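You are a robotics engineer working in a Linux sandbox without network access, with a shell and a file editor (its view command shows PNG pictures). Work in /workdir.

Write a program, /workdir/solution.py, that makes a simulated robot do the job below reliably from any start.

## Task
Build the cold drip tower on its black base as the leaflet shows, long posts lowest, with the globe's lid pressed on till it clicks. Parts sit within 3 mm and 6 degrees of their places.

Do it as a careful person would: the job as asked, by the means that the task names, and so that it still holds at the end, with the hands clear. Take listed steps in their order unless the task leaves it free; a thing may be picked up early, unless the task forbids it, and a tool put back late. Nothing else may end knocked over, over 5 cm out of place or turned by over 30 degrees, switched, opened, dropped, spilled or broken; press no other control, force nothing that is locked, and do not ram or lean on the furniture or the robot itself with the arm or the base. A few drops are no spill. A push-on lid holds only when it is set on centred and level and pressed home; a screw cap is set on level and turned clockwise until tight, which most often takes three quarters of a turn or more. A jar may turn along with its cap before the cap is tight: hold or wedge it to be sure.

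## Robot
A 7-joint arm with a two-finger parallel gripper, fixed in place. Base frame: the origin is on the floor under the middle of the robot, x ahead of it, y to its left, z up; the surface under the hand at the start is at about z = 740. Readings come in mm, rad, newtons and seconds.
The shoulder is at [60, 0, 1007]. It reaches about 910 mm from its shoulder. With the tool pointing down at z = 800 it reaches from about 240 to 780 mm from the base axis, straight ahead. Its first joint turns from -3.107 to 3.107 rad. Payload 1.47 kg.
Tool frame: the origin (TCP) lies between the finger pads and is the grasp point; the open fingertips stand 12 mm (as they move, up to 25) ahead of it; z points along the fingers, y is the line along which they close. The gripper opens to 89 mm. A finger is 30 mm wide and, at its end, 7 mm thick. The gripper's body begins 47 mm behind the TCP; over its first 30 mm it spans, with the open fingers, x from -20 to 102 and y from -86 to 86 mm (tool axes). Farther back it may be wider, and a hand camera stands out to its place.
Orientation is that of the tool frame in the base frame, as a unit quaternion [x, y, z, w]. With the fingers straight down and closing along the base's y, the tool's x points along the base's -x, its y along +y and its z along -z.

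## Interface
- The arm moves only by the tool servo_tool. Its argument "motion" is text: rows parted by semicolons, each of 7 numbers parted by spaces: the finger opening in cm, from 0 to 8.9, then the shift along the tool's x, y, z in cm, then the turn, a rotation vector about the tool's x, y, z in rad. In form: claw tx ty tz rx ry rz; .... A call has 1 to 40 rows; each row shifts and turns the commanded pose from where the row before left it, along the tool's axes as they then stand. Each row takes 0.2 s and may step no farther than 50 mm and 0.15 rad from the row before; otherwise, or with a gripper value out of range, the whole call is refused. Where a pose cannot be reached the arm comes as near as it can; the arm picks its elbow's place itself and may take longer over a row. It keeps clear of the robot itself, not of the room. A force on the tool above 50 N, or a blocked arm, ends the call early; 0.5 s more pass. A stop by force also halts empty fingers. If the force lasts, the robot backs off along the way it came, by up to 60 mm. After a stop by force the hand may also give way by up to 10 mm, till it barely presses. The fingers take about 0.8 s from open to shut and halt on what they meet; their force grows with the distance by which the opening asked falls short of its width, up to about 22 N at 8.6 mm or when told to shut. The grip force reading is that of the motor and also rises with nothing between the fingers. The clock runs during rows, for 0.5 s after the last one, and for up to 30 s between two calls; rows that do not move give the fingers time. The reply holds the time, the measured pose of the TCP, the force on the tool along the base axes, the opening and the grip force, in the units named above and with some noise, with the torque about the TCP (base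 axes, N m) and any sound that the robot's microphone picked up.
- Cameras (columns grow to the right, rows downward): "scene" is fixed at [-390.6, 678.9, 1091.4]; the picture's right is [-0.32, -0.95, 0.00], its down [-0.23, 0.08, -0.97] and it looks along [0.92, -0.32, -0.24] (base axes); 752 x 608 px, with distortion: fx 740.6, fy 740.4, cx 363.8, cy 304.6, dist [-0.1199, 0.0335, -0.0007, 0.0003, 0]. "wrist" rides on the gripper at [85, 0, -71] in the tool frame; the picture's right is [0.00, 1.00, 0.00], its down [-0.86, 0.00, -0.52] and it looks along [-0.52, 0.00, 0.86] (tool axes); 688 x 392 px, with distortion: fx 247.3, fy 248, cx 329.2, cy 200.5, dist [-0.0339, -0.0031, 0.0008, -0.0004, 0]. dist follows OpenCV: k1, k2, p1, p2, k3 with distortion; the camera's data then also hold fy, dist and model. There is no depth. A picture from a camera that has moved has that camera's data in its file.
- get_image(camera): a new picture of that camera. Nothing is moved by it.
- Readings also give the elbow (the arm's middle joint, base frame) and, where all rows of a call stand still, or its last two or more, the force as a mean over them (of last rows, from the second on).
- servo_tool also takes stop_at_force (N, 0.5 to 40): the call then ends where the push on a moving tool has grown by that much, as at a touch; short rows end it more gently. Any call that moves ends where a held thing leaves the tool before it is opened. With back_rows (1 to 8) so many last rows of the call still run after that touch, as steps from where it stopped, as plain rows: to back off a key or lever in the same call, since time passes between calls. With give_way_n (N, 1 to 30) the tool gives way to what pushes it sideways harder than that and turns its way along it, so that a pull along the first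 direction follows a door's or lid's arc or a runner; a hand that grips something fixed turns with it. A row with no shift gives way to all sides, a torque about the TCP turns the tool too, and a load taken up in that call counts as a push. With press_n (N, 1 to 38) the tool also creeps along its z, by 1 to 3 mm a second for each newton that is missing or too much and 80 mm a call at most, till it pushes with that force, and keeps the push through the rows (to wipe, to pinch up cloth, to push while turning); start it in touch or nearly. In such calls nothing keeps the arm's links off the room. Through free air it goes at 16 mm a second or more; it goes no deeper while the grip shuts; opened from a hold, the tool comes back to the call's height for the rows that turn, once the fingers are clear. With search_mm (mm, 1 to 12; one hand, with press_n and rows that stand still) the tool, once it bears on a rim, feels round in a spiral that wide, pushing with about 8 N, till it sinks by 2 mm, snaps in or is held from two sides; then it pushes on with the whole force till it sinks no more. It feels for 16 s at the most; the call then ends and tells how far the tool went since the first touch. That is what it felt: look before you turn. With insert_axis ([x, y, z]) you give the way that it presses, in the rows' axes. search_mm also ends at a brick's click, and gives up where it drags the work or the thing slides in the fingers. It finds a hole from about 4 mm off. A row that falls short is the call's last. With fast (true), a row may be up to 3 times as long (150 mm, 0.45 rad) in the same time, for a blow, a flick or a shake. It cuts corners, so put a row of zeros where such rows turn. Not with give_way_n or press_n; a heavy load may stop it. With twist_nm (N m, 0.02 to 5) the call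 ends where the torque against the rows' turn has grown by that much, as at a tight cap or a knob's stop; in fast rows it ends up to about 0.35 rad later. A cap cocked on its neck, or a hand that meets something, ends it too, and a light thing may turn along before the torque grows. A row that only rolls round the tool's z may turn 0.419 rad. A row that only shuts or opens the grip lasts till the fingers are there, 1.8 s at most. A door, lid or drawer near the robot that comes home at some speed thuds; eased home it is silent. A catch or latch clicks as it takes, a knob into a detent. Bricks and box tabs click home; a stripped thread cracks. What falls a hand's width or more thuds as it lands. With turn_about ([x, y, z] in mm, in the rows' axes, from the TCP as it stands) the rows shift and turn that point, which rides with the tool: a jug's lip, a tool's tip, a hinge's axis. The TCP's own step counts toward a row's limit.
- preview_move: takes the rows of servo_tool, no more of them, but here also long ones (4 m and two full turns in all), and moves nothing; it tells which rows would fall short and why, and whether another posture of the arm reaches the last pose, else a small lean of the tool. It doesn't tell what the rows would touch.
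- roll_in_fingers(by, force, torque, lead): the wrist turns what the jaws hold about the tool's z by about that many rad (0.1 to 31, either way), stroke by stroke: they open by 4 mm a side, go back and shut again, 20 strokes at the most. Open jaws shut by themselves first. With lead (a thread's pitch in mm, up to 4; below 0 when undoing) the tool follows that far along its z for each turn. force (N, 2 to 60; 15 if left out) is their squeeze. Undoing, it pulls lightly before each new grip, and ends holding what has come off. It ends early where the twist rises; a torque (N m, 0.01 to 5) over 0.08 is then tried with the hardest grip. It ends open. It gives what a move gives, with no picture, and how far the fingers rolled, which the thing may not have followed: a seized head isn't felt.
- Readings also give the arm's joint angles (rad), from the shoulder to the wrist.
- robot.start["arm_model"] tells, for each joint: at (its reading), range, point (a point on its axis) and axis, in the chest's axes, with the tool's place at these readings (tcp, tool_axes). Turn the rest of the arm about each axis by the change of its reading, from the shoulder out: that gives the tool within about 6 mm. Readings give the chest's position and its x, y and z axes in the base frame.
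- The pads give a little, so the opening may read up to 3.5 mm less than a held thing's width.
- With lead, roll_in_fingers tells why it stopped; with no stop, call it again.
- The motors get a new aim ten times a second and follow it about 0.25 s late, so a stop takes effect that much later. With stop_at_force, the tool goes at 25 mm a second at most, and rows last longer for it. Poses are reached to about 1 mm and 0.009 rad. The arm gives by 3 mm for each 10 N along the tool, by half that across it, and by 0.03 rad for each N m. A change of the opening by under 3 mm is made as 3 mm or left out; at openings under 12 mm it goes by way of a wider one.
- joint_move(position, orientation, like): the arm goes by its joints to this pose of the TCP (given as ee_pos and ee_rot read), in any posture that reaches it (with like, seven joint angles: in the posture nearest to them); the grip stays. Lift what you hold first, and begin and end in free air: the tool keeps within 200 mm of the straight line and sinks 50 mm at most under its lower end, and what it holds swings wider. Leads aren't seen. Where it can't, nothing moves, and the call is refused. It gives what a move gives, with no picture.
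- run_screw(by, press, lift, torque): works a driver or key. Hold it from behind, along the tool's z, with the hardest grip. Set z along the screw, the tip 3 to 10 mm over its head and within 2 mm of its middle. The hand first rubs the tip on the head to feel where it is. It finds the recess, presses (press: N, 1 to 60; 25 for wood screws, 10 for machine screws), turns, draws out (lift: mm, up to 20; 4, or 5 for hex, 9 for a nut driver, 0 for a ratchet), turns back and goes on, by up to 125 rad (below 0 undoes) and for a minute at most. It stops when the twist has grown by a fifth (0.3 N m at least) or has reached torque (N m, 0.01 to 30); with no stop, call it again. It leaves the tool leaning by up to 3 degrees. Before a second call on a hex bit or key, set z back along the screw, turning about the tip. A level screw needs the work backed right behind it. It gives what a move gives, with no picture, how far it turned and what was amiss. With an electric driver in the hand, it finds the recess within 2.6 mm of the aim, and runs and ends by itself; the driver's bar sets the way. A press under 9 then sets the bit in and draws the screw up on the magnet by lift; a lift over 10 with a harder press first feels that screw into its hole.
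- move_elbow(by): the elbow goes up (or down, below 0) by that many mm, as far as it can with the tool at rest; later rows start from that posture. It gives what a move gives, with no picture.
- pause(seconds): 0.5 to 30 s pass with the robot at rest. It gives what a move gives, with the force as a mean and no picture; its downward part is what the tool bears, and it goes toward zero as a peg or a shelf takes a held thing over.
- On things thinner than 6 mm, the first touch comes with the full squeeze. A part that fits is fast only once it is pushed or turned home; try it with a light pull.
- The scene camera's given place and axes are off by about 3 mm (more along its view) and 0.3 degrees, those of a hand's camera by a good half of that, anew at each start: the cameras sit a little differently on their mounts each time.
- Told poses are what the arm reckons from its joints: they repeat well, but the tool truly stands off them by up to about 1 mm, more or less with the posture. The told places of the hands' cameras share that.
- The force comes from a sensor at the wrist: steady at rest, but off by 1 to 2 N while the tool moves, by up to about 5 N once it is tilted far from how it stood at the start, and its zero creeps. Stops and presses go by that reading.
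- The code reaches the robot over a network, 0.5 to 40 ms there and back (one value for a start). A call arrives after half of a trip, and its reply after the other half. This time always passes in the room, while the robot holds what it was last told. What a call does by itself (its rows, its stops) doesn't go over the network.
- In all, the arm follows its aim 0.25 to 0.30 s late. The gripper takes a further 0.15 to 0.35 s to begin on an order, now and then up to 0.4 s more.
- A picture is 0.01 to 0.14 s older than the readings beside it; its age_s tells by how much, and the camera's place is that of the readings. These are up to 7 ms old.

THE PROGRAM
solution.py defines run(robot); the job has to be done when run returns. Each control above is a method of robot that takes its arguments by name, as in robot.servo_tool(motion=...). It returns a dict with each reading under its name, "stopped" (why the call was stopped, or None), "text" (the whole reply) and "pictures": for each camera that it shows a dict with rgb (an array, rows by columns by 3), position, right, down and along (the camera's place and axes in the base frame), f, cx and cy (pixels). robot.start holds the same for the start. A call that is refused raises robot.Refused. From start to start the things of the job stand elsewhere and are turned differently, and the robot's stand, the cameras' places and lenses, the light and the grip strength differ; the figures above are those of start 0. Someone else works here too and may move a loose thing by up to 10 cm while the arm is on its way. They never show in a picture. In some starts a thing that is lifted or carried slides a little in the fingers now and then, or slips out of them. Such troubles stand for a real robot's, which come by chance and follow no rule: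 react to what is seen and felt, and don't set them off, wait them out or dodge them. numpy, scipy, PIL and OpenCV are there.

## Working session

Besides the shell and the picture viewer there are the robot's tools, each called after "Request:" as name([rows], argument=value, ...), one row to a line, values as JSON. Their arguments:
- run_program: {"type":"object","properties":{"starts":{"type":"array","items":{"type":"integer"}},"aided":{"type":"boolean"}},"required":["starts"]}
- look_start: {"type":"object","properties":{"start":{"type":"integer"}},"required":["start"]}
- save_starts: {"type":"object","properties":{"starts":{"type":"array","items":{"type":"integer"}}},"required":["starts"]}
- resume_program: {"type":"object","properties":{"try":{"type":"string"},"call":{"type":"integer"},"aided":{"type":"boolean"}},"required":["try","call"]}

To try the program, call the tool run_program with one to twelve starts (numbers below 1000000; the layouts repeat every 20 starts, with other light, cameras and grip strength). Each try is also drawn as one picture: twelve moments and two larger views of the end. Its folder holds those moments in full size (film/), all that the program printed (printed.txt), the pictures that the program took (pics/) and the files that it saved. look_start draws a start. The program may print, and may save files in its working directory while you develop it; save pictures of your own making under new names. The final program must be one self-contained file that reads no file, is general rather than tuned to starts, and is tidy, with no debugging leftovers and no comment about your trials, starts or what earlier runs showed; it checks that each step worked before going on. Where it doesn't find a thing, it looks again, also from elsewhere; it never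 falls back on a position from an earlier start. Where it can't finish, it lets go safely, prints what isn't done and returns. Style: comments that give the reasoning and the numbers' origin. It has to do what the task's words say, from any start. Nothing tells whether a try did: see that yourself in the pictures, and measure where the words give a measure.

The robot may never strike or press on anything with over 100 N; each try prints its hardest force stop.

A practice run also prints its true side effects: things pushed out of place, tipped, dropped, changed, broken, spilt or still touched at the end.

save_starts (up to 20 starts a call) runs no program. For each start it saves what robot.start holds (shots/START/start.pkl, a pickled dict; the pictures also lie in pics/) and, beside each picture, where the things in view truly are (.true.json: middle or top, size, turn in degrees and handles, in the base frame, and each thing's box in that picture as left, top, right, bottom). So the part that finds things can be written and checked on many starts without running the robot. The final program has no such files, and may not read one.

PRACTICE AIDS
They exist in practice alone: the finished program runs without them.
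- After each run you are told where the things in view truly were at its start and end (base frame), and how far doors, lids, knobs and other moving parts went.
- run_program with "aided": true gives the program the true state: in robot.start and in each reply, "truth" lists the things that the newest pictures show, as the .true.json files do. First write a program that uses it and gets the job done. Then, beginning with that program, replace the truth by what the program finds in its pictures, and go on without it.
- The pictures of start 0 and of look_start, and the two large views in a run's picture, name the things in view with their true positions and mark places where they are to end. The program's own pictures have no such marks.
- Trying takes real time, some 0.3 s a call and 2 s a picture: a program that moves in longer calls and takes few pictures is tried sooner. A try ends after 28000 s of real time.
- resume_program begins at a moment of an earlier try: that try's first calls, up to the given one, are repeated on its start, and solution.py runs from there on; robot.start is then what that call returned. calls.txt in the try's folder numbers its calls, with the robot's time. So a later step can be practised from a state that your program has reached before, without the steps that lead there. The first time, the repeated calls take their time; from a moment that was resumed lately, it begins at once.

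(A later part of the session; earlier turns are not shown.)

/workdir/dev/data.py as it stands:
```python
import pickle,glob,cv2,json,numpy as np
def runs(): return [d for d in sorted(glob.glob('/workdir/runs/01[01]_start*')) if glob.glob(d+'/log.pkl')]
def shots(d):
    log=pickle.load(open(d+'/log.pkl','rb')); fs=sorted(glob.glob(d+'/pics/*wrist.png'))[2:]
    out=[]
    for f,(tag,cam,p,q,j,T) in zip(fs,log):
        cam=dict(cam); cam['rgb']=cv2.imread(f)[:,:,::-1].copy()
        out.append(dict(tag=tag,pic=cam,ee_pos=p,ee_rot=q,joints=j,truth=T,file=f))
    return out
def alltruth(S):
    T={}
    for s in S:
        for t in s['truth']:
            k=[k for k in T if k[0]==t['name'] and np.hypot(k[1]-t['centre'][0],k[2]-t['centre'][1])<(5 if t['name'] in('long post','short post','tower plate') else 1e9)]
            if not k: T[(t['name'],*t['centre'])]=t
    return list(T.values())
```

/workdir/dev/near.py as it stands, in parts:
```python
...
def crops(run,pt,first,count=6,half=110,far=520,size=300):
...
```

```bash
cd /workdir; sed -n 300,600p src/60_job.py
```

```text
            spin = turn(swing * across)
            return Thing(thing.kind, pinch + spin @ (thing.foot - pinch) + slide * down, spin @ thing.axes)

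        def worth(slide, swing):
            # Round things behind it can mimic a swung part, so until it has missed its seat a swing needs strong proof.
            doubt = 0.006 * abs(slide) + 0.15 * abs(swing) + 0.17 * (abs(swing) > 0.06 and not self.misses)
            return (presence(moved(slide, swing), [view], self.things()) + 0.03) * (1 - doubt)

        # Only a post is long enough to slide far. Of glass too little shows between the fingers, so the touch
        # at its seat is asked first, and a swing of under 18 degrees cannot be told from none.
        glass = thing.shape.stuff == 'glass'
        slides = np.arange(-10, 46 if thing.kind.endswith('post') else 11, 2.0) if self.misses or not glass else [0.0]
        least = 0.3 if glass else 0 if self.misses else 0.06
        swings = [swing for swing in np.radians(np.arange(-60, 61, 3))
                  if (self.misses or self.leaned) and abs(swing) >= least]
        poses = [(slide, 0.0) for slide in slides] + [(0.0, swing) for swing in swings]
        slide, swing = max(poses, key=lambda pose: worth(*pose))
        trial = moved(slide * (abs(slide) > 2), swing)
        if (self.misses or swing) and not glass:
            motions = [np.r_[1.5 * down, 0, 0, 0], np.r_[np.cross(across, down), 0, 0, 0],
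                       0.04 * np.r_[np.cross(across, trial.middle - pinch), across]]
            fit([(trial, np.array(motions).T)], [view], self.things(), (4, 3))
        if thing.kind == 'plate':
            fit([(trial, freedom(yaw=0.02))], [view], self.things(), (4, 3))
        self.log('hold', thing, slide=slide, swing=np.degrees(swing), there=worth(slide, swing), view=view, trial=trial)
        thing.foot, thing.axes = trial.foot, trial.axes
        self.note_grasp()
        return slide

    # ---- setting down

    def measure_tower(self, views, parts):
        """Shifts the whole tower by what the views show of the topmost base or plate among these parts of it."""
        disc = [thing for thing in parts if thing.kind in ('base', 'plate')][-1]
        trial, others = disc.copy(), self.things(disc) + [self.held] * bool(self.held)
        support = fit([(trial, freedom(2, 0, 0, 0.01))], views, others, (5, 3))[0]
        self.log('tower', disc, support=support, moved=trial.foot - disc.foot, view=views[-1], trial=trial)
        if support < 0.25:   # the base is a loose thing too, which someone may have moved
            grid = bench_map(disc.foot, 140)
            found = disc.kind == 'base' and find_parts(['base'], views, grid, np.ones(grid.shape[:2], bool), self.loose)
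            if not found or found[0].score < SURE:
                return
            trial = Thing('base', found[0].foot, turn_z(disc.yaw + wrap(found[0].yaw - disc.yaw, 2 * np.pi / 3)))
        spin, pivot = trial.axes @ disc.axes.T, disc.foot
        for thing in self.tower:
            thing.foot, thing.axes = trial.foot + spin @ (thing.foot - pivot), spin @ thing.axes
        if flat_gap(trial.foot, pivot) > 10:
            raise Trouble('the base has been moved')

    def lower(self, tcp, tool, start, force=3.0, depth=16):
        """Lowers the held thing by touch from so high over a pose, and gives the height at which it bears.
        The arm stops 0.3 s late and the pads slide at about 10 N, so it goes slowly where a touch is likely."""
        arm = self.arm
        if start is not None:
            if arm.aim[0][2] < tcp[2] + start - 1:
                self.expect(arm.line(np.r_[arm.aim[0][:2], tcp[2] + start], step=5, rest=0), 'raising it')
            self.expect(arm.line(tcp + start * UP, tool, step=5), 'lining it up')
            arm.trim(tcp + start * UP, tool)
        heights = [arm.aim[0][2] - tcp[2]]
        while heights[-1] > -depth:
            heights.append(heights[-1] - (4 if 20 < heights[-1] < heights[0] - 10 else 1.5))
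        poses = [(np.r_[arm.aim[0][:2], tcp[2] + height], arm.aim[1]) for height in heights[1:]]
        stopped = arm.servo(poses, rest=1, stop_at_force=force)
        self.expect(None, 'setting it down')
        self.log('touch', self.held, left=arm.tcp - tcp)
        if not stopped:
            self.expect(arm.line(tcp + heights[0] * UP, step=5), 'raising it')
            raise Trouble(f'there was nothing under the {self.held.kind} where it was to stand')
        return arm.tcp[2] - tcp[2]

    def seat(self, tcp, tool, entry, rim):
        """Feels the held thing into its seat. Where it bears on the rim it hops to the next spot, since dragging
        would swing it in the fingers. It is in when it gets clearly lower than the rim. As it may have slid
        unseen, it is also in at a spot that lets it lower than another by about the rim's height.
        The first attempt gives up early and is strict, since a second look at the part may explain the miss."""
        hops = (HOPS if self.misses else HOPS[:7]) @ turn_z(np.arctan2(tool[1, 1], tool[0, 1]) + np.pi / 2).T
        highs, start = [], entry + 5
        for hop in hops:
            highs.append(self.lower(tcp + hop, tool, start))
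            start = highs[-1] + (rim + 2 if rim < 16 else 3)   # clear of a low rim even if it is in already
            if min(highs) < rim - 3 or np.ptp(highs) > max(rim - 3, 4.5):
                best = np.argmin(highs)
                high = highs[-1] if highs[-1] < highs[best] + 1.5 else self.lower(tcp + hops[best], tool, highs[-1] + 3)
                if high > 2.5:   # in, but rubbing
                    high = self.lower(tcp, tool, None, force=6)
                if high < 4.5 or (self.misses and high < min(max(rim, *highs) - 0.6 * rim, 12)):
                    return
                break
        free = np.r_[self.arm.aim[0][:2], tcp[2] + max(highs) + entry + 8]
        self.expect(self.arm.line(free, step=5), 'lifting it off')
        raise Trouble(f'the {self.held.kind} did not go into its place')

    def put(self, place):
        """Sets the held thing down at a place aside, or without one on the tower, and checks that it stays."""
        arm, thing = self.arm, self.held
        goal = place or goal_on(self.tower)
        stance = best_stance(goal, self.grasp, self.things(), placing=True)
        if stance is None:
            raise Trouble(f'there is no room for the hand to set the {thing.kind} down')
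        self.travel(stance.tcp + (HOLDS[thing.kind][3] + 8) * UP, stance.tool)
        view = arm.view()
        view.centre_on_fingers(arm.tcp, arm.tool, arm.width)
        self.check_hold(view)
        if not place:
            self.measure_tower([view], self.tower)
            goal = goal_on(self.tower)

        # The pose nearest to the planned one that has the thing's axis right, and a plate's holes over the posts.
        axes = stance.tool @ self.grasp.tool.T
        axes = turn(turn_between(axes[:, 2], goal.axis)) @ axes
        if thing.kind == 'plate' and goal.tilt < 0.1:
            axes = turn_z(wrap(goal.yaw - np.arctan2(axes[1, 0], axes[0, 0]), 2 * np.pi / 3)) @ axes
        tcp, tool = goal.foot + axes @ self.grasp.tcp, axes @ self.grasp.tool
        if goal.tilt > 0.1 or goal.foot[2] < BENCH + 1:   # on the bare bench there is no seat to feel for
            self.lower(tcp, tool, 20, depth=40)
        else:
            upper = thing.kind == 'plate' and self.tower[-1].kind == 'short post'
            self.seat(tcp, tool, *SEATS['upper plate' if upper else thing.kind])
        self.let_go(stance.opening)

        if place:   # it may roll or tip when it is let go, so it is found anew
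            self.set_aside.append(thing.kind)
            self.strewn = True
            self.look_again(goal.middle)
        else:
            self.tower.append(Thing(thing.kind, goal.foot, axes))
            self.check_top()

    def judge_top(self, views):
        """How well the views speak for the newest part in its seat, and the pose near there that they show
        clearly better, if there is one."""
        top = self.tower[-1]
        trial, others = top.copy(), self.things(top)
        if top.kind == 'rod':   # lying across the lid it would have its knob in much the same place
            find_shaft(trial, views, np.radians(np.arange(40, 101, 2)))
        elif top.kind in ('globe', 'cylinder') and len(views) > 1:
            trial = with_best_lean(trial, views, others)
        fit([(trial, freedom(3, 5, 0.1, 0.03))], views, others)
        seated, astray = (presence(thing, views, others) for thing in (top, trial))
        self.log('checked', top, seated=seated, astray=astray, view=views[-1], trial=trial)
        off = np.hypot(np.linalg.norm(trial.middle - top.middle), trial.tilt * top.span) > 4.5   # more than its play
        return seated, trial if off and astray > max(1.3 * seated, SEEN) else None

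    def check_top(self):
        """Measures how the newest part sits in its seat's play, and looks more closely if it may not be in it."""
        top, view = self.tower[-1], self.arm.view()
        faint, trial = top.shape.stuff in ('glass', 'steel'), top.copy()
        fit([(trial, freedom(0.5 if faint else 1, 0, 0, 0.01 * top.shape.keyed))], [view], self.things(top), (4, 3))
        self.tower[-1] = trial
        seated, astray = self.judge_top([view])
        if astray or seated < (0.33 if faint else 0.45):
            self.tower[-1] = top
            self.check_tower()

    def check_tower(self, views=None):
        """Looks at the tower from three sides. A newest part that is not in its seat counts as loose again."""
        top = self.tower[-1]
        views = views or self.look_round(top.middle, 230, 3)
        self.measure_tower(views, self.tower[:-1])
        # Till a plate ties the posts together, the earlier ones can be knocked off as well as the newest.
        for post in [thing for thing in self.tower[-3:-1] if thing.kind == top.kind]:
            if presence(post, views, self.things()) < SEEN / 2:
                self.tower.remove(post)
                self.lost_at, self.strewn = np.r_[post.foot[:2], BENCH + 20], True
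                raise Trouble(f'a {post.kind} is no longer in its seat')
        seated, astray = self.judge_top(views)
        if seated > SEEN and not astray:
            return
        self.tower.pop()
        self.strewn = True
        if astray:
            astray.views = views
            self.loose.append(astray)
        else:
            self.lost_at = np.r_[top.foot[:2], BENCH + 20]
        raise Trouble(f'the {top.kind} is not in its seat')

    def press_lid(self):
        """Presses the lid home with the shut fingertips; the pads alone would slide on it."""
        arm, lid = self.arm, self.tower[-1]
        top = lid.foot + lid.shape.height * UP
        spot = to_polar(top, DOWN)
        for lean in np.radians([0, 8, 16, 24, 32]):
            tool = from_polar([*spot[:3], 0, -lean, 0])[1]
            tcp = top - tool @ [-15 * (lean > 0), 0, fingertip(0)]   # a leaning finger touches with its corner
            if posture(tcp + 25 * UP, tool)[3] < 0.7:
                break
        self.travel(tcp + 25 * UP, tool)
        arm.grip(0)
        for force in (16, 24, 32):   # push fits take up to 30 N
            arm.line(tcp + 5 * UP, tool, step=10)
            arm.line(tcp - 14 * UP, tool, step=2, stop_at_force=force)
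            self.log('press', lid, left=arm.tcp - tcp)
            arm.line(tcp + 25 * UP, tool, step=10)
            if arm.clicks:
                lid.foot[2] -= 1
                self.clicked = True
                return
        self.check_tower()
        raise Trouble('the lid did not click')

    # ---- the whole

    def carry_out(self, thing, stance, place):
        self.log('plan', thing, cost=stance.cost, polar=to_polar(stance.tcp, stance.tool), opening=stance.opening, aside=place and place.foot)
        self.pick(thing, stance)
        self.arm.clicks = 0
        self.put(place)

    def put_aside(self):
        """Frees the hand by putting what it holds at the best place that this grasp allows."""
        tilts = [0] + TILTS_ASIDE[self.held.kind]
        if self.misses >= 2 and self.held.kind in ('globe', 'cylinder'):   # unlike the rack, the bench needs no aim
            tilts.reverse()
        for tilt in tilts:
            for place, _ in self.places_aside(self.held, np.radians(tilt)):
                if best_stance(place, self.grasp, self.things(), placing=True):
                    return self.put(place)
        raise Trouble(f'there is no place to set the {self.held.kind} aside')

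    def work_on(self):
        """Does the next piece of the job, from whatever state the last one has left."""
        due = STEPS[len(self.tower)][0]
        if self.held:
            # After two misses a fresh grasp is more promising than a third try, unless that has failed too.
            self.misses += 1
            return self.put(None) if self.held.kind == due and self.misses % 2 else self.put_aside()
        if self.tower[-1].kind == 'lid' and not self.clicked:
            return self.press_lid()
        known = any(thing.kind == due for thing in self.loose)
        if self.missing() and (self.lost_at is not None or self.searches < (2 if known else 6)):
            return self.search()
        if not known:
            raise Trouble(f'no {due} is to be seen')
        thing, stance, place = self.next_move()
        if stance is None:
            # It may be hemmed in, lie otherwise than it seemed, or be something else that only looks like it.
            inland = self.grid[CELL * ndimage.distance_transform_edt(self.bench) > 40]
            stroke = self.strewn and thing.score > SURE and plan_shove(thing, self.things(thing), inland)
            if stroke:
                self.shove(thing, *stroke)
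            elif self.setbacks % 3 == 2:
                self.loose.remove(thing)
            else:
                near = [other for other in self.loose if flat_gap(other.middle, thing.middle) < 120]
                self.look_again(thing.middle, *near)
            raise Trouble(f'there is no way to take the {due}')
        return self.carry_out(thing, stance, place)

    def build(self):
        highest = 0
        while len(self.tower) < len(STEPS) and self.setbacks < 12:
            try:
                if self.tower:
                    self.work_on()
                else:
                    self.survey()
                if len(self.tower) > highest:
                    highest, self.setbacks, self.failed = len(self.tower), 0, []
            except Trouble as trouble:
                print('Setback:', trouble)
                self.setbacks += 1

    def finish(self):
        """Leaves the hand empty and well over everything."""
        arm = self.arm
        if self.held:
            try:
                self.put_aside()
            except Trouble:
                if self.held:   # whatever lies under it takes it, so that it does not fall
                    arm.line(np.r_[arm.aim[0][:2], BENCH], step=4, stop_at_force=4)
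                    self.let_go(min(arm.width + 12, 89))
        self.travel(*from_polar([340, arm.polar()[1], HIGH, 0, -0.3, 0]), exact=False)

    def log(self, *args, **kwargs):
        pass


def run(robot):
    job = Job(robot)
    job.build()
    try:
        job.finish()
    except Trouble as trouble:
        print('The hand could not be drawn back:', trouble)
    left = [kind for kind, _, _ in STEPS[max(len(job.tower), 1):]]
    if left:
        print('Not done. Not on the tower:', ', '.join(left) + ('.' if job.clicked else '. The lid has not clicked.'))
    else:
        print('The tower is built.')
```

```bash
cd /workdir; cat src/20_see.py
```

```text
# ------------------------------------------------------------------------------------------- pictures

class Camera:
    """What all pictures of one camera share: how it truly sits on its mount, and its view of the bench wood."""

    def __init__(self):
        self.offset = np.zeros(6)   # shift and turn from the told place, in the camera's own axes
        self.sideways = []          # each measure of the first of those numbers that the fingers have given
        self.tint = None            # of the wood, roughly: the logs of red over green and of green over blue
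        self.wood = None            # its log colour, once the whole bench has been seen

    def wood_colour(self, logs):
        """The log colour of the bench wood. The tint holds for a whole run, the brightness does not. Whatever the
        camera's cast, it is the commonest tint of the light surfaces ahead of the fingers in the first picture."""
        logs = logs[::3, ::3].reshape(-1, 3)
        tints, spread = -np.diff(logs), np.array([0.04, 0.07])   # the planks differ by this much
        if self.tint is None:
            ahead, trials = np.s_[:len(logs) // 2], tints[:len(logs) // 2:50]
            alike = (np.abs(tints[ahead] - trials[:, None]) < spread).all(-1)
            self.tint = trials[np.argmax(alike @ np.exp(2 * logs[ahead, 1]))]
        middle, spread = (self.tint, 2 * spread) if self.wood is None else (-np.diff(self.wood), spread)
        wood = logs[(np.abs(tints - middle) < spread).all(1) & (logs[:, 1] > np.log(70))]
        if len(wood) < 0.05 * len(logs):
            return np.log(150) + [self.tint[0], 0, -self.tint[1]] if self.wood is None else self.wood
        colour = np.median(wood, 0)
        return colour if self.wood is None else self.wood + np.mean(colour - self.wood)


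class View:
    """One picture, with its colours taken relative to the bench wood so that the light drops out."""

    def __init__(self, picture, camera, hand=None):
        self.camera = camera
        self.told_place = np.array(picture['position'], float)
        self.told_axes = Rotation.from_matrix(np.c_[picture['right'], picture['down'], picture['along']]).as_matrix()
        self.focal = np.array([picture['f'], picture.get('fy', picture['f'])])
        self.centre = np.array([picture['cx'], picture['cy']])
        self.dist = np.array(picture.get('dist', [0] * 5), float)
        self.size = np.array(picture['rgb'].shape[1::-1])
        self.offset = None

        rgb = cv2.GaussianBlur(picture['rgb'].astype(np.float32), (0, 0), 0.7) + 4
        self.wood = camera.wood_colour(np.log(rgb))
        rgb /= np.exp(self.wood).astype(np.float32)
        # Edges are sought in mixes that are linear in the colour, so that blur does not shift them. Each mix
        # is scaled by about twice what the wood's own grain gives: redness, warmth, lightness.
        self.mixes = rgb @ np.array([[1 / 0.03, -1.35 / 0.03, 0.35 / 0.03], [0, 1 / 0.08, -1 / 0.08],
                                     [0.33 / 0.15] * 3], np.float32).T
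        # In log colours grey lies at a warmth of -0.31 from the wood, and redness is 0 for both of them.
        logs = np.log(rgb)
        light, warm = logs[..., 1], logs[..., 1] - logs[..., 2]
        red = logs[..., 0] - logs[..., 1] - 0.35 * warm
        grey = ramp(warm, -0.1, -0.2) * ramp(np.abs(red), 0.08, 0.04)
        # Glass is greener than the bench, whose warmer planks are a little green too, but never as green as paint.
        tint = red + np.interp(warm, [-0.25, -0.1, 0, 0.15], [0, -0.012, 0, 0.05])
        stuffs = {'glass': (ramp(tint, -0.015, -0.05) * ramp(red, -0.24, -0.18) * ramp(warm, 0.2, 0.1)
                            * ramp(light, -1.1, -0.8)),
                  'walnut': ramp(red, 0.04, 0.1) * ramp(red, 0.34, 0.26) * ramp(light, -0.05, -0.25),
                  'copper': ramp(red, 0.16, 0.3),
                  'brass': ramp(warm, 0.18, 0.36) * ramp(red, 0.16, 0.08),
                  'steel': grey * ramp(light, -0.75, -0.55),
                  'black': grey * ramp(light, -0.35, -0.55),
                  'wood': ramp(np.abs(red), 0.06, 0.035) * ramp(np.abs(warm), 0.17, 0.1) * ramp(light, -0.9, -0.6)}
        self.stuffs = {name: (255 * share).astype(np.uint8) for name, share in stuffs.items()}
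        self.open = np.full(light.shape, 255, np.uint8)   # where the hand is not in the way
        if hand is not None:
            tcp, tool, opening = hand
            self.leave_out([tcp + block_skin(corners, 8) @ tool.T for corners in hand_blocks(opening)[:10]])

    def leave_out(self, skins):
        """Leaves out of the view what each of these sets of points encloses, and 4 pixels round that."""
        rest = np.full_like(self.open, 255)
        for points in skins:
            pixels, ahead = self.project(points, margin=-300)
            if ahead.sum() > 2:
                cv2.fillConvexPoly(rest, cv2.convexHull(pixels[ahead].astype(np.int32)), 0)
        self.open = cv2.min(self.open, cv2.erode(rest, np.ones((9, 9), np.uint8)))

    def ignoring(self, things):
        """The same view with these things left out of it."""
        view = copy.copy(self)
        view.leave_out([thing.place(thing.shape.skin(15)) for thing in things])
        return view

    def centre_on_fingers(self, tcp, tool, opening):
        """Shifts the camera sideways so that the fingers lie evenly about the tool's middle. What they hold is
        then seen where it is reckoned to be, and its seat is measured against that. The edges of a held part can
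        mislead a single picture by 2 mm, so the median over all pictures so far is taken."""
        across = np.arange(-60, 60.1, 0.25)
        points = np.stack(np.broadcast_arrays(15.0, across, fingertip(opening) - np.arange(3, 36, 2)[:, None]), -1)
        light = np.log(np.maximum(sample(self.mixes, self.project(tcp + points @ tool.T)[0])[..., 2], 0.1))
        slopes = np.diff(light, axis=1) * (np.abs(np.abs(across[1:]) - opening / 2 - 7) < 11)
        # An edge and its mirror image have opposite slopes, so folding them shows twice the middle's offset.
        folded = signal.fftconvolve(slopes, slopes, axes=1).sum(0)
        near = folded[len(folded) // 2 - 16:len(folded) // 2 + 17]
        camera = self.camera
        camera.sideways.append(camera.offset[0] - (np.argmin(near) - 16) * 0.25 / 2)
        camera.offset = np.r_[np.median(camera.sideways), camera.offset[1:]]

    def pose(self):
        """The camera's place and axes with its mount's error taken out."""
        if self.offset is not self.camera.offset:
            self.offset = self.camera.offset
            self.corrected = self.told_place + self.told_axes @ self.offset[:3], self.told_axes @ turn(self.offset[3:])
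        return self.corrected

    def project(self, points, margin=2):
        """The pixels of points, and which of them fall in the picture."""
        place, axes = self.pose()
        local = ((points - place) @ axes).astype(np.float32)
        depth = np.maximum(local[..., 2], 1e-3)
        x, y = np.clip(local[..., 0] / depth, -3, 3), np.clip(local[..., 1] / depth, -3, 3)
        k1, k2, p1, p2, k3 = self.dist.tolist()
        r2 = x * x + y * y
        gain = 1 + r2 * (k1 + r2 * (k2 + r2 * k3))
        u = (x * gain + 2 * p1 * x * y + p2 * (r2 + 2 * x * x)) * float(self.focal[0]) + float(self.centre[0])
        v = (y * gain + p1 * (r2 + 2 * y * y) + 2 * p2 * x * y) * float(self.focal[1]) + float(self.centre[1])
        # Far off the axis the lens model folds back into the picture, hence the bound on r2.
        last_u, last_v = self.size - 1 - margin
        seen = (r2 < 4) & (u > margin) & (v > margin) & (u < last_u) & (v < last_v)
        return np.stack([u, v], -1), seen

    def shows(self, points):
        """Which of the points are in the picture and not behind the hand."""
        pixels, seen = self.project(points)
        return seen & (sample(self.open, pixels) > 200)

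    def silhouette(self, thing, from_height=0):
        """Where in the picture a turned thing is, as a mask of zeros and ones."""
        mask = np.zeros(self.open.shape, np.uint8)
        cut = thing.shape.cut[thing.shape.cut[:, 1] >= from_height]
        rings = cut[:, None, :1] * level(np.linspace(0, 2 * np.pi, 24, endpoint=False)) + cut[:, None, 1:] * UP
        pixels, seen = self.project(thing.place(rings), margin=-300)
        pixels = (pixels * 8).astype(np.int32)
        for i in np.flatnonzero(seen[:-1].all(1) & seen[1:].all(1)):
            cv2.fillConvexPoly(mask, cv2.convexHull(pixels[i:i + 2].reshape(-1, 2)), 1, shift=3)
        if cut[0, 0] > 10 and seen.all():   # what shows through a plate's hole
            ends = [cv2.fillConvexPoly(np.zeros_like(mask), pixels[i], 1, shift=3) for i in (0, -2)]
            mask[(ends[0] & ends[1]) > 0] = 0
        return mask

    def telling(self, stuff):
        """How much each pixel says on whether this stuff is there: glass shows its tint only before wood,
        and other stuffs lose theirs behind glass."""
        if stuff == 'glass':
            return cv2.min(cv2.add(self.stuffs['glass'], self.stuffs['wood']), self.open)
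        return cv2.min(255 - self.stuffs['glass'] // 2, self.open)


def sample(layer, pixels):
    """Bilinear samples of a picture at an array of pixels of any shape."""
    flat = pixels.reshape(-1, 2)
    padded = np.zeros(((len(flat) // 1024 + 1) * 1024, 2), np.float32)
    padded[:len(flat)] = flat
    values = cv2.remap(layer, padded.reshape(-1, 1024, 2), None, cv2.INTER_LINEAR, borderMode=cv2.BORDER_REPLICATE)
    return values.reshape((-1,) + layer.shape[2:])[:len(flat)].reshape(pixels.shape[:-1] + layer.shape[2:])


# ----------------------------------------------------------------------------------- fitting outlines

def cut_outline(cut, eye, step):
    """Edge points of one turned piece as seen from eye, in its own axes: the points, the edge's direction,
    the way out of the solid, and whether the edge is a border against the background or only a crease."""
    runs = np.diff(cut, axis=0)
    normals = unit(runs[:, ::-1] * [1, -1])
    away, bearing = max(np.hypot(eye[0], eye[1]), 1e-6), np.arctan2(eye[1], eye[0])
    found = []
    for (radius, height), before, after in zip(cut[1:-1], normals[:-1], normals[1:]):
        bend = before[0] * after[1] - before[1] * after[0]
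        if radius == 0 or bend <= 0:
            continue
        out = level(np.linspace(0, 2 * np.pi, max(10, int(2 * np.pi * radius / step)), endpoint=False))
        facing = [n[0] * (out @ eye - radius) + n[1] * (eye[2] - height) > 0 for n in (before, after)]
        border = facing[0] != facing[1]
        keep = border | (facing[0] & facing[1] & (bend > 0.9))
        both, out = before + after, out[keep]
        found.append((radius * out + height * UP, np.cross(UP, out), both[0] * out + both[1] * UP, border[keep]))
    for start, run, normal in zip(cut, runs, normals):
        if normal[0] < 0.05:
            continue
        cosine = (start[0] - normal[1] * (eye[2] - start[1]) / normal[0]) / away
        count = int(np.linalg.norm(run) / step)
        if abs(cosine) < 1 and count:
            radii, heights = (start + (np.arange(count)[:, None] + 0.5) / count * run).T
            for out in level(bearing + np.array([1, -1]) * np.arccos(cosine)):
                found.append((np.outer(radii, out) + np.outer(heights, UP),
                              np.tile(run[0] * out + run[1] * UP, (count, 1)),
                              np.tile(normal[0] * out + normal[1] * UP, (count, 1)), np.ones(count, bool)))
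    return [np.concatenate(column) for column in zip(*found)] if found else None


def hidden(points, eye, things):
    """Which of the points lie behind one of the things."""
    lengths = np.linalg.norm(eye - points, axis=1)
    ways = (eye - points) / lengths[:, None]
    blocked = np.zeros(len(points), bool)
    for thing in things:
        nearest = np.einsum('ij,ij->i', thing.middle - points, ways)
        inside = thing.span ** 2 - np.sum((thing.middle - points) ** 2, 1) + nearest ** 2
        rays = np.flatnonzero((inside > 0) & (nearest > -thing.span) & ~blocked)
        if len(rays):
            chord = np.sqrt(inside[rays])
            first, last = np.maximum(nearest[rays] - chord, 1), np.clip(nearest[rays] + chord, 1, lengths[rays])
            along = np.linspace(first, last, 40, axis=1)
            blocked[rays] = thing.distance(points[rays, None] + along[..., None] * ways[rays, None]).min(1) < -0.3
    return blocked


class Edges:
    """For one thing in one view: the points of its outline, and the picture's edges across each of them."""

    def __init__(self, thing, view, others, reach):
        eye = view.pose()[0]
        scale = np.linalg.norm(thing.middle - eye) / view.focal[0]
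        blockers = [thing] + [other for other in others if other is not thing and other.shape.stuff != 'glass']
        parts = []
        for cut, stuff, place in thing.shape.pieces:
            found = cut_outline(cut, (eye - thing.foot) @ thing.axes - place, max(3.5 * scale, 2.0))
            if found is not None:
                parts.append(self.search(thing, view, stuff, thing.place(found[0] + place), found[1] @ thing.axes.T,
                                         found[2] @ thing.axes.T, found[3], blockers, reach))
        self.points, self.across, self.pixel, self.offsets, self.strengths = (np.concatenate(c) for c in zip(*parts))

    @staticmethod
    def search(thing, view, stuff, points, along, outward, border, blockers, reach):
        eye, axes = view.pose()
        sight = points - eye
        across = unit(np.cross(along, sight))
        across *= np.sign(np.einsum('ij,ij->i', across, outward))[:, None]
        keep = view.shows(points)
        keep[keep] = ~hidden(points[keep] + 0.6 * (across + unit(outward))[keep], eye, blockers)
        points, across, sight, border = points[keep], across[keep], sight[keep], border[keep]
        # Half-pixel steps across the edge, each the mean of three samples along it.
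        pixel = (sight @ axes[:, 2]) / view.focal[0]
        steps = np.arange(-2 * reach - 5, 2 * reach + 6) / 2
        lines = points[:, None] + steps[:, None] * (pixel[:, None] * across)[:, None]
        beside = (pixel[:, None] * unit(np.cross(sight, across)))[:, None]
        pixels = view.project(np.stack([lines - 1.2 * beside, lines, lines + 1.2 * beside]))[0]
        mixes = sample(view.mixes, pixels).mean(0)
        change = mixes[:, 4:] - mixes[:, :-4]
        if stuff == 'glass':
            # Glass makes whatever lies behind it greener, so only a rise in redness outward counts in full.
            change[..., 0] *= np.where(border[:, None] & (change[..., 0] < 0), 0.3, 1.3)
        slope = np.linalg.norm(change, axis=-1)[:, 2:-2]
        before, here, after = slope[:, :-2], slope[:, 1:-1], slope[:, 2:]
        peak = (here > before) & (here >= after) & (sample(view.open, pixels[1])[:, 5:-5] > 200)
        offsets = steps[5:-5] + 0.25 * peak * (before - after) / np.minimum(before - 2 * here + after, -1e-6)
        strengths = peak * here ** 3 / (here ** 3 + 1.0)
        if stuff is not None:
            # An edge counts for more where the part's own colour ends at it.
            share = sample(view.stuffs[stuff], pixels).mean(0) / 255
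            ends = np.clip(0.45 + 0.55 * (share[:, :-10] - share[:, 10:]) + 0.2 * share[:, :-10], 0.1, 1)
            strengths *= np.where(border[:, None], ends, 0.3)
        else:
            strengths *= 0.6
        return points, across, pixel, offsets, strengths

    def rates(self, pivot):
        """How many pixels each point moves across its edge for a shift, and for a turn about the pivot."""
        return np.c_[self.across, np.cross(self.points - pivot, self.across)] / self.pixel[:, None]

    def pull(self, moved, window):
        """Each point's miss to the edges within about a window of it, and how sure that is."""
        miss = self.offsets - moved[:, None]
        weights = self.strengths * np.exp(-0.5 * (miss / window) ** 2)
        total = weights.sum(1)
        return (weights * miss).sum(1) / (total + 1e-9), np.minimum(total, 1)


def freedom(sideways=0.0, upward=0.0, tilt=0.0, yaw=0.0):
    """The motions that a fit may make, as columns scaled by how far off each is likely to be."""
    spreads = np.array([sideways, sideways, upward, tilt, tilt, yaw])
    return np.diag(spreads)[:, spreads > 0]


def fit(jobs, views, others, reaches=(8, 4, 3), mount=None):
    """Moves each (thing, freedom) of jobs so that its outline falls on the edges in the views. With mount,
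    a freedom too, the views' camera is corrected as well. Gives each thing's share of outline on an edge."""
    sizes = [free.shape[1] for _, free in jobs] + [0 if mount is None else mount.shape[1]]
    slots = np.split(np.arange(sum(sizes)), np.cumsum(sizes)[:-1])
    total = np.zeros(sum(sizes))
    for reach in reaches:
        terms = []
        for index, (thing, free) in enumerate(jobs):
            for view in views:
                if not view.project(thing.middle, margin=-40)[1]:
                    continue
                edges = Edges(thing, view, others, reach)
                rates = np.zeros((len(edges.points), len(total)))
                rates[:, slots[index]] = edges.rates(thing.middle) @ free
                if mount is not None:
                    eye, axes = view.pose()
                    rates[:, slots[-1]] = -edges.rates(eye) @ np.kron(np.eye(2), axes) @ mount
                terms.append((index, edges, rates))
        step = np.zeros(len(total))
        for window in np.geomspace(reach / 2, 0.8, 6):
            # Neighbouring points err together, so each counts as if it were good to 2 pixels only.
            normal, right = 4 * np.eye(len(total)), -4 * (total + step)
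            for _, edges, rates in terms:
                miss, sure = edges.pull(rates @ step, window)
                normal += (rates.T * sure) @ rates
                right += (rates.T * sure) @ miss
            step += np.linalg.solve(normal, right)
        total += step
        for (thing, free), slot in zip(jobs, slots):
            thing.shift(free @ step[slot])
        if mount is not None:
            views[0].camera.offset = views[0].camera.offset + mount @ step[slots[-1]]
    support = np.zeros((len(jobs), 2))
    for index, edges, rates in terms:
        support[index] += edges.pull(rates @ step, 1.0)[1].sum(), len(rates)
    return support[:, 0] / np.maximum(support[:, 1], 20)
```

```bash
cd /workdir; for s in 513 517 521 520; do echo "== $s"; cat runs/045_start$s/printed.txt | cut -c1-160; ls runs/045_start$s; done; cat dev/near.py; cat dev/rec.py; cat dev/dropper.py
```

```text
== 513
Setback: the plate slipped out of the fingers while on the way
Setback: the rod slipped out of the fingers while on the way
Setback: no rod is to be seen
Setback: no rod is to be seen
Setback: no rod is to be seen
Setback: no rod is to be seen
Setback: no rod is to be seen
Setback: no rod is to be seen
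Setback: no rod is to be seen
Setback: no rod is to be seen
Setback: no rod is to be seen
Setback: no rod is to be seen
Setback: no rod is to be seen
Not done. Not on the tower: rod.
calls.txt
film
film.png
pics
printed.txt
solution.py
== 517
Setback: the long post slipped out of the fingers while on the way
Setback: there is no way to take the long post
Setback: there is no way to take the long post
Setback: there is no way to take the long post
Setback: there is no way to take the long post
Setback: there is no way to take the long post
Setback: there is no way to take the long post
Setback: there is no way to take the long post
Setback: there is no way to take the long post
Setback: there is no way to take the long post
Setback: there is no way to take the long post
Setback: there is no way to take the long post
Setback: the cylinder was not where it had been seen
Setback: the cylinder did not go into its place
Setback: the globe slipped out of the fingers while on the way
The tower is built.
calls.txt
film
film.png
pics
printed.txt
solution.py
== 521
Setback: the rod slipped out of the fingers while on the way
Setback: no rod is to be seen
Setback: no rod is to be seen
Setback: no rod is to be seen
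Setback: no rod is to be seen
Setback: no rod is to be seen
Setback: no rod is to be seen
Setback: no rod is to be seen
Setback: no rod is to be seen
Setback: no rod is to be seen
Setback: no rod is to be seen
Setback: no rod is to be seen
Not done. Not on the tower: rod.
calls.txt
film
film.png
pics
printed.txt
solution.py
== 520
Setback: the short post slipped out of the fingers while lifting it
Setback: no short post is to be seen
Setback: no short post is to be seen
Setback: no short post is to be seen
Setback: no short post is to be seen
Setback: no short post is to be seen
Setback: no short post is to be seen
Setback: no short post is to be seen
Setback: no short post is to be seen
Setback: no short post is to be seen
Setback: no short post is to be seen
Setback: no short post is to be seen
Setback: no short post is to be seen
Not done. Not on the tower: short post, plate, globe, lid, rod. The lid has not clicked.
calls.txt
film
film.png
pics
printed.txt
solution.py
# crops of a run's wrist pictures round a point: near.py RUN x y z first [count] [half-size mm]
import sys,json,glob,cv2,numpy as np
def crops(run,pt,first,count=6,half=110,far=520,size=300):
    out=[];names=[]
    for f in sorted(glob.glob(f'/workdir/runs/{run}/pics/*_wrist.json')):
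        n=int(f.split('/')[-1].split('_')[0])
        if n<first: continue
        j=json.load(open(f)); d=np.array(pt)-j['position']
        x,y,z=[d@np.array(j[k]) for k in('right','down','along')]
        if z<40 or np.linalg.norm(d)>far: continue
        u,v=j['cx']+j['f']*x/z,j['cy']+j['f']*y/z
        if not(30<u<650 and 15<v<330): continue
        im=cv2.imread(f[:-4]+'png'); r=int(half*j['f']/z)
        c=cv2.getRectSubPix(im,(2*r,2*r),(float(u),float(v))); c=cv2.resize(c,(size,size),interpolation=cv2.INTER_CUBIC)
        cv2.putText(c,str(n),(4,16),0,0.5,(0,0,255),1); out.append(c); names.append(n)
        if len(out)==count: break
    out+=[np.zeros((size,size,3),np.uint8)]*(count-len(out))
    return np.hstack(out)
from tv import *
def load(run):
    REC,PICS,CALLS=pickle.load(open('/workdir/runs/%s/rec.pkl'%run,'rb')); return REC,PICS,CALLS
def view_of(PICS,n,offset=None,wood=None,hand=None):
    p=dict(PICS[n]); p['rgb']=cv2.imdecode(p['jpg'],1)[:,:,::-1].copy()
    cam=Camera(); cam.wood=wood
    if offset is not None: cam.offset=offset
    hand=hand or hand_of(p)
    v=View(p,cam,hand if p['camera']=='wrist' else None); v.rgb=p['rgb']; v.hand=hand; v.truth=p['truth']; return v
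def calls(CALLS,a,b):
    for n,name,k,o in CALLS:
        if a<=n<=b: print(n,name,k,'t',o.get('clock'),o.get('ee_pos'),'F',o.get('wrist_force'),'w',o.get('width'),'ff',o.get('finger_force'),o.get('heard') or '',(o.get('stopped') or '')[:60])


# ======== practice harness: lets go of parts mid-carry to exercise the recovery
_P={'carafe':.08,'long post':.1,'short post':.18,'plate':.15,'cylinder':.08,'disc':.1,'spreader':.08,'globe':.08,'lid':.08,'rod':.35}
_rng=np.random.default_rng(); _done=set()
_travel=Job.travel
def _tr(job,tcp,tool,*a,**k):
    key=(len(job.tower),)
    if job.held and key not in _done:
        _done.add(key)
        if _rng.random()<_P[job.held.kind]:
            spy=job.arm.robot; real=spy.servo_tool
            def servo(motion,**o):
                rows=[r.split() for r in motion.split(';')]
                n=int(_rng.integers(0,max(len(rows)-5,1))); rows=rows[:n+5]
                for r in rows[n:]: r[0]='%.3f'%min(job.arm.width/10+0.8,8.9)
                del spy.servo_tool
                out=dict(real(motion='; '.join(' '.join(r) for r in rows),**o)); out['stopped']='the held thing left the tool (harness)'
                _w('DROP %s at row %d tcp %s'%(job.held.kind,n,out['ee_pos'])); return out
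            spy.servo_tool=servo
    return _travel(job,tcp,tool,*a,**k)
Job.travel=_tr
```

```bash
cd /workdir; cat dev/mkresume.py; wc dev/resumer.py; cut -c1-200 dev/resumer.py | head -60; cat dev/mk.sh dev/final.sh; ls dev
```

```text
# appends a wrapper that takes up the job right after a recorded drop
from rec import *
import re,base64,zlib
S={}
for spec in sys.argv[1:]:
    run,kind,*nth=spec.split(':'); nth=int(nth[0]) if nth else -1
    R,P,C=load(run); L=open('/workdir/runs/%s/log.txt'%run).read().splitlines(); last=0; ends=[]
    for l in L:
        t=l.split()
        if t and t[0].isdigit(): last=int(t[0])
        if 'the %s slipped out'%kind in l: ends.append(last)
    n=ends[nth]; r=[r for r in R if r['pic']<=n][-1]
    m,o=[(m,o) for m,_,_,o in C if m>n and 'ee_pos' in o and (o.get('stopped') or o['width']>0 and m==n+1 or 0)][0]
    # the call at which it left the hand
    cand=[(m,o) for m,name,k,o in C if m>n and name!='get_image']
    print(run,kind,'after',n,[(m,o['ee_pos'],o['width'],(o.get('stopped') or '')[:30]) for m,o in cand[:3]])
    m,o=next(((m,o) for m,o in cand[:3] if o.get('heard') or o.get('stopped')),cand[0])
    vs=[view_of(P,k,r['offset'],r['wood']) for k in sorted(P)[3:11]]
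    base=[t for t in r['things'] if t[0]=='base'][0]; bearing=to_polar(base[1],DOWN)[1]
    grid=bench_map(SHOULDER+480*level(bearing),680); bench=find_bench(vs,grid); wood=bench&(round_mean(vote(vs,'wood',grid),8)>0.6)
    S[round(o['clock'],1)]=dict(run=run,things=[(k,f.tolist(),a.tolist()) for k,f,a in r['things']],offset=r['offset'].tolist(),wood=np.asarray(r['wood']).tolist(),bearing=float(bearing),bench=np.packbits(bench).tobytes(),woody=np.packbits(wood).tobytes())
    print('   resume at call',m,'clock',o['clock'])
blob=base64.b64encode(zlib.compress(pickle.dumps(S,2))).decode()
open('/workdir/dev/resumer.py','w').write('''

# ======== takes up the job after a recorded drop
import base64 as _b64, zlib as _zl
_S=_pk.loads(_zl.decompress(_b64.b64decode(%r)))
def _survey(job):
    s=_S[min(_S,key=lambda t:abs(t-job.arm.reply['clock']))]; _w('resumed '+s['run'])
    T=[Thing(*t) for t in s['things']]; job.furniture=[t for t in T if t.shape.stuff=='wood']; rest=[t for t in T if t.shape.stuff!='wood']
    i=[t.kind for t in rest].index('base'); job.loose,job.tower=rest[:i],rest[i:]
    job.arm.camera.offset=np.array(s['offset']); job.arm.camera.wood=np.array(s['wood']); job.bearing=s['bearing']
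    job.grid=bench_map(SHOULDER+480*level(job.bearing),680); sh=job.grid.shape[:2]
    job.bench,wood=(np.unpackbits(np.frombuffer(s[k],np.uint8))[:sh[0]*sh[1]].reshape(sh)>0 for k in('bench','woody'))
    job.bare=np.dstack([job.grid,CELL*ndimage.distance_transform_edt(wood)])[::4,::4].reshape(-1,4)
    job.clicked=job.tower[-1].kind=='lid'; job.strewn=job.foreseen=True; job.lost_at=np.r_[job.arm.tcp[:2],BENCH+20]; job._stop=len(job.tower)+1
_work=Job.work_on
def _work_on(job):
    if len(job.tower)>=job._stop and not job.held and job.lost_at is None: job.setbacks=99; raise Trouble('enough')
    return _work(job)
Job.survey=_survey; Job.work_on=_work_on
'''%blob)
  19   82 9920 dev/resumer.py


# ======== takes up the job after a recorded drop
import base64 as _b64, zlib as _zl
_S=_pk.loads(_zl.decompress(_b64.b64decode('eJztnQl0FFW6xzs2ENYJKD4UkQ6oEFARGRYdo51hwJJNFASj2EAIQZCYUCRCUKAbo4AQniDughQ7KkgjoM1QdDvpJyA+FXmIjDMuT5+4ITIDjj63zHererl1627VqTknZw7d50BSdev+f99yl7q1JHTWHNWj
def _survey(job):
    s=_S[min(_S,key=lambda t:abs(t-job.arm.reply['clock']))]; _w('resumed '+s['run'])
    T=[Thing(*t) for t in s['things']]; job.furniture=[t for t in T if t.shape.stuff=='wood']; rest=[t for t in T if t.shape.stuff!='wood']
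    i=[t.kind for t in rest].index('base'); job.loose,job.tower=rest[:i],rest[i:]
    job.arm.camera.offset=np.array(s['offset']); job.arm.camera.wood=np.array(s['wood']); job.bearing=s['bearing']
    job.grid=bench_map(SHOULDER+480*level(job.bearing),680); sh=job.grid.shape[:2]
    job.bench,wood=(np.unpackbits(np.frombuffer(s[k],np.uint8))[:sh[0]*sh[1]].reshape(sh)>0 for k in('bench','woody'))
    job.bare=np.dstack([job.grid,CELL*ndimage.distance_transform_edt(wood)])[::4,::4].reshape(-1,4)
    job.clicked=job.tower[-1].kind=='lid'; job.strewn=job.foreseen=True; job.lost_at=np.r_[job.arm.tcp[:2],BENCH+20]; job._stop=len(job.tower)+1
_work=Job.work_on
def _work_on(job):
    if len(job.tower)>=job._stop and not job.held and job.lost_at is None: job.setbacks=99; raise Trouble('enough')
    return _work(job)
Job.survey=_survey; Job.work_on=_work_on
#!/bin/sh
cd /workdir; cat src/[0-9]*.py > dev/sol.py; cat dev/sol.py dev/debug.py > solution.py; python3 -c "import ast;ast.parse(open('solution.py').read())"
#!/bin/sh
cd /workdir; python3 - <<'PY'
import glob,re,ast
s=''.join(open(f).read() for f in sorted(glob.glob('src/[0-9]*.py')))
s=s.replace("\n    def log(self, *args, **kwargs):\n        pass\n","")
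s=''.join(l for l in s.splitlines(True) if not l.lstrip().startswith('self.log('))
assert 'self.log' not in s and 'truth' not in s.replace('feel the truth','')
ast.parse(s); open('solution.py','w').write(s); print(len(s.splitlines()),'lines')
PY
aided0.py
build.sh
data.py
debug.py
dropper.py
drops.py
ed.py
ends.py
final.sh
final_018.py
final_030.py
final_041.py
final_044.py
lib0.py
lib1.py
lint.py
ls.py
mc.py
mk.sh
mkresume.py
mkworlds.py
mont.py
near.py
rec.py
resumer.py
rows.pkl
s400.pkl
seat.py
shapefit.py
sol.py
src_017
src_018
src_024
src_030
src_041
src_043
t.png
t1.py
t10.py
t11.py
t12.py
t13.py
t14.py
t15.py
t16.py
t17.py
t18.py
t19.py
t2.png
t2.py
t20.py
t21.py
t22.py
t23.py
t3.py
t30.py
t31.py
t32.py
t33.py
t34.py
t35.py
t36.py
t37.py
t38.py
t39.py
t4.py
t40.py
t41.py
t42.py
t43.py
t44.py
t45.py
t46.py
t47.py
t48.py
t49.py
t5.py
t50.py
t51.py
t52.py
t53.py
t54.py
t55.py
t56.py
t6.py
t60.py
t61.py
t62.py
t63.py
t64.py
t65.py
t66.py
t67.py
t7.py
t70.py
t71.py
t72.py
t73.py
t8.py
t9.py
tv.py
util.py
worlds.pkl
```

```bash
cd /workdir/dev; python3 - <<'E'
from near import *
a=crops('045_start513',(507,200,790),401,5,half=90,size=300)
b=crops('045_start521',(519,228,770),340,5,half=90,size=300)
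cv2.imwrite('/workdir/dev/t.png',np.vstack([a,b]))
E
tail -n +395 ../runs/045_start513/calls.txt | cut -c1-150 | head -30; ls ../runs/045_start513/pics | tail -5; cat ../runs/045_start513/pics/402_wrist.json | head -c 900; cat debug.py; cat tv.py
```

```text
395 740.0 s servo_tool
396 740.1 s get_image
397 743.1 s servo_tool
398 743.1 s get_image
399 746.0 s servo_tool
400 746.0 s get_image
401 751.2 s servo_tool
402 751.2 s get_image
403 756.2 s servo_tool
404 756.2 s get_image
405 759.7 s servo_tool
406 759.7 s get_image
407 764.0 s servo_tool
408 764.0 s get_image
409 767.0 s servo_tool
410 767.1 s get_image
411 770.1 s servo_tool
412 770.1 s get_image
413 773.3 s servo_tool
414 773.4 s get_image
415 776.4 s servo_tool
416 776.4 s get_image
417 779.4 s servo_tool
418 779.5 s get_image
419 782.5 s servo_tool
420 782.5 s get_image
421 785.3 s servo_tool
422 785.4 s get_image
423 790.9 s servo_tool
424 790.9 s get_image
541_wrist.png
543_wrist.json
543_wrist.png
546_wrist.json
546_wrist.png


# ======== development wrapper
import pickle as _pk, time as _time
np.set_printoptions(precision=1, suppress=True, linewidth=200)
_N={'tower base':'base','small carafe':'carafe','long post':'long post','short post':'short post','tower plate':'plate','grounds cylinder':'cylinder','filter disc':'disc','drip spreader':'spreader','water globe':'globe','globe lid':'lid','drip valve rod':'rod'}
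class _Spy:
    def __init__(s,r): s.r=r; s.start=r.start; s.Refused=r.Refused; s.n=0; s.truth=[]; s.pic=0
    def __getattr__(s,name):
        def call(**k):
            out=getattr(s.r,name)(**k); s.n+=1
            _CALLS.append((s.n,name,{a:(b if a!='motion' else b.count(';')+1) for a,b in k.items()},{a:b for a,b in out.items() if a not in('pictures','truth','text')}))
            if name=='get_image':
                s.pic=s.n
                pic=dict(out['pictures'][k['camera']]); pic['jpg']=cv2.imencode('.jpg',pic.pop('rgb')[:,:,::-1].copy(),[cv2.IMWRITE_JPEG_QUALITY,95,cv2.IMWRITE_JPEG_SAMPLING_FACTOR,cv2.IMWRITE_JPEG_SAMPLING_FACTOR_444])[1]
                pic['camera']=k['camera']; pic['hand']=(out.get('ee_pos'),out.get('ee_rot'),out.get('width')); pic['truth']=out.get('truth'); _PICS[s.n]=pic
                if 'truth' in out: t=out['truth']; s.truth=t['things'] if isinstance(t,dict) else t
            else:
                if out.get('heard'): _w('    HEARD %d %s'%(s.n,out['heard']))
                if out.get('stopped') and 'as much as was asked' not in out['stopped']: _w('    STOP %d %s'%(s.n,out['stopped'][:150]))
            return out
        return call
_L=[]; _REC=[]; _PICS={}; _CALLS=[]
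def _w(t): _L.append(t); open('log.txt','a').write(t+'\n')
def _err(job,thing):
    c=[t for t in job.arm.robot.truth if _N.get(t['name'])==thing.kind]
    if not c: return ''
    mid=thing.middle+(6*UP if thing.kind=='base' else 0)
    t=min(c,key=lambda t:np.linalg.norm(mid-t['centre']))
    y=' yaw %.1f'%np.degrees(wrap(thing.yaw-np.radians(t['yaw']+90),np.radians(120))) if thing.kind in('base','plate') else ''
    return ' ERR%s tilt %.0f/%d%s'%(mid-t['centre'],np.degrees(thing.tilt),t['tilt'],y)
def _log(job,tag,thing=None,view=None,trial=None,quiet=False,**k):
    if quiet: return
    if tag=='found': k['at']=thing.middle
    if tag=='plan': k['cam']=job.arm.camera.offset[:3]; k['t']=job.arm.reply['clock']; k['cpu']=_time.process_time()
    txt=' '.join('%s %s'%(a,('%.2f'%b if isinstance(b,float) else b)) for a,b in k.items())
    if view is not None: txt+=_err(job,thing)+(' TRIAL'+_err(job,trial) if trial else '')
    if tag in('touch','search','press','gripped'): txt+=' F%s w%.1f'%(np.array(job.arm.reply['wrist_force']),job.arm.width)
    _w('%s%d %s %s %s'%('' if tag=='plan' else '  ',job.arm.robot.n,tag,thing.kind if thing else '',txt))
    if view is not None:
        dump=lambda t:(t.kind,t.foot.copy(),t.axes.copy())
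        _REC.append(dict(tag=tag,pic=job.arm.robot.pic,thing=dump(thing),things=[dump(t) for t in job.things()],held=job.held and dump(job.held),hand=(job.arm.tcp,job.arm.tool,job.arm.width),offset=job.arm.camera.offset,wood=job.arm.camera.wood,truth=job.arm.robot.truth))
Job.log=_log
_run=run; _print=print
def print(*a):
    _w('!! '+' '.join(map(str,a))); _print(*a)
def run(robot):
    t0=_time.time()
    try: _run(_Spy(robot))
    finally: _pk.dump((_REC,_PICS,_CALLS),open('rec.pkl','wb')); _w('real time %.0f cpu %.0f'%(_time.time()-t0,_time.process_time()))
import sys; sys.path.insert(0,'/workdir/dev')
from data import *; from sol import *; from mont import mont
np.set_printoptions(precision=2,suppress=True,linewidth=170)
NAMES={'tower base':'base','small carafe':'carafe','long post':'long post','short post':'short post','tower plate':'plate','grounds cylinder':'cylinder','filter disc':'disc','drip spreader':'spreader','water globe':'globe','globe lid':'lid','drip valve rod':'rod'}
RC=np.array([[0,1,0],[-0.8572,0,-0.515],[-0.515,0,0.8572]])
def hand_of(p,w=88.8):
    R=Rotation.from_matrix(np.array([p['right'],p['down'],p['along']]).T@RC).as_matrix(); return np.array(p['position'])-R@[85,0,-71.],R,w
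def mkviews(pics,cam=None,w=88.8):
    cam=cam or Camera()
    if cam.wood is None: cam.wood=np.median([View(p,cam).wood for p in pics[:3]],0)
    V=[View(p,cam,hand_of(p,w)) for p in pics]
    for v,p in zip(V,pics): v.rgb=p['rgb']
    return V
def thing_of(t):
    k=NAMES[t['name']]; H=SHAPES[k].height
    x=Thing(k,[t['centre'][0],t['centre'][1],t['foot_top_z'][0]],turn_z(np.radians(t['yaw']+90))); x.t=t; return x
def loadpic(f):
    p=json.load(open(f[:-4]+'.json')); p['rgb']=cv2.imread(f)[:,:,::-1].copy(); return p
def draw(v,things,others=None,sc=3,around=None,half=60):
    im=cv2.resize(v.rgb[:,:,::-1],None,fx=sc,fy=sc,interpolation=cv2.INTER_CUBIC).copy()
    cs,_=cv2.findContours(v.open,cv2.RETR_LIST,cv2.CHAIN_APPROX_SIMPLE); cv2.drawContours(im,[c*sc for c in cs],-1,(255,128,0),1)
    for t in things:
        if isinstance(t.shape,Block):
            c=np.array([[x,y,z] for x in(-1,1) for y in(-1,1) for z in(0,2)])*t.shape.half
            for i in range(8):
                for j in range(i):
                    if bin(i^j).count('1')==1:
                        uv,ok=v.project(t.place(np.linspace(c[i],c[j],40)))
                        for p in uv[ok]: cv2.circle(im,tuple(((p+.5)*sc).astype(int).tolist()),1,(255,0,255),-1)
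            continue
        if not v.project(t.middle,margin=-40)[1]: continue
        e=Edges(t,v,things if others is None else others,3); uv=v.project(e.points)[0]; s=e.pull(np.zeros(len(uv)),1.0)[1]
        for p,q in zip(uv,s): cv2.circle(im,tuple(((p+.5)*sc).astype(int).tolist()),1,(0,int(255*min(1,q*1.5)),int(255*(1-min(1,q*1.5)))),-1)
    if around is not None:
        u=((v.project(around)[0])*sc).astype(int); im=cv2.getRectSubPix(im,(2*half*sc,2*half*sc),(float(u[0]),float(u[1])))
    return imcat: ../runs/045_start513/pics/402_wrist.json: No such file or directory
```

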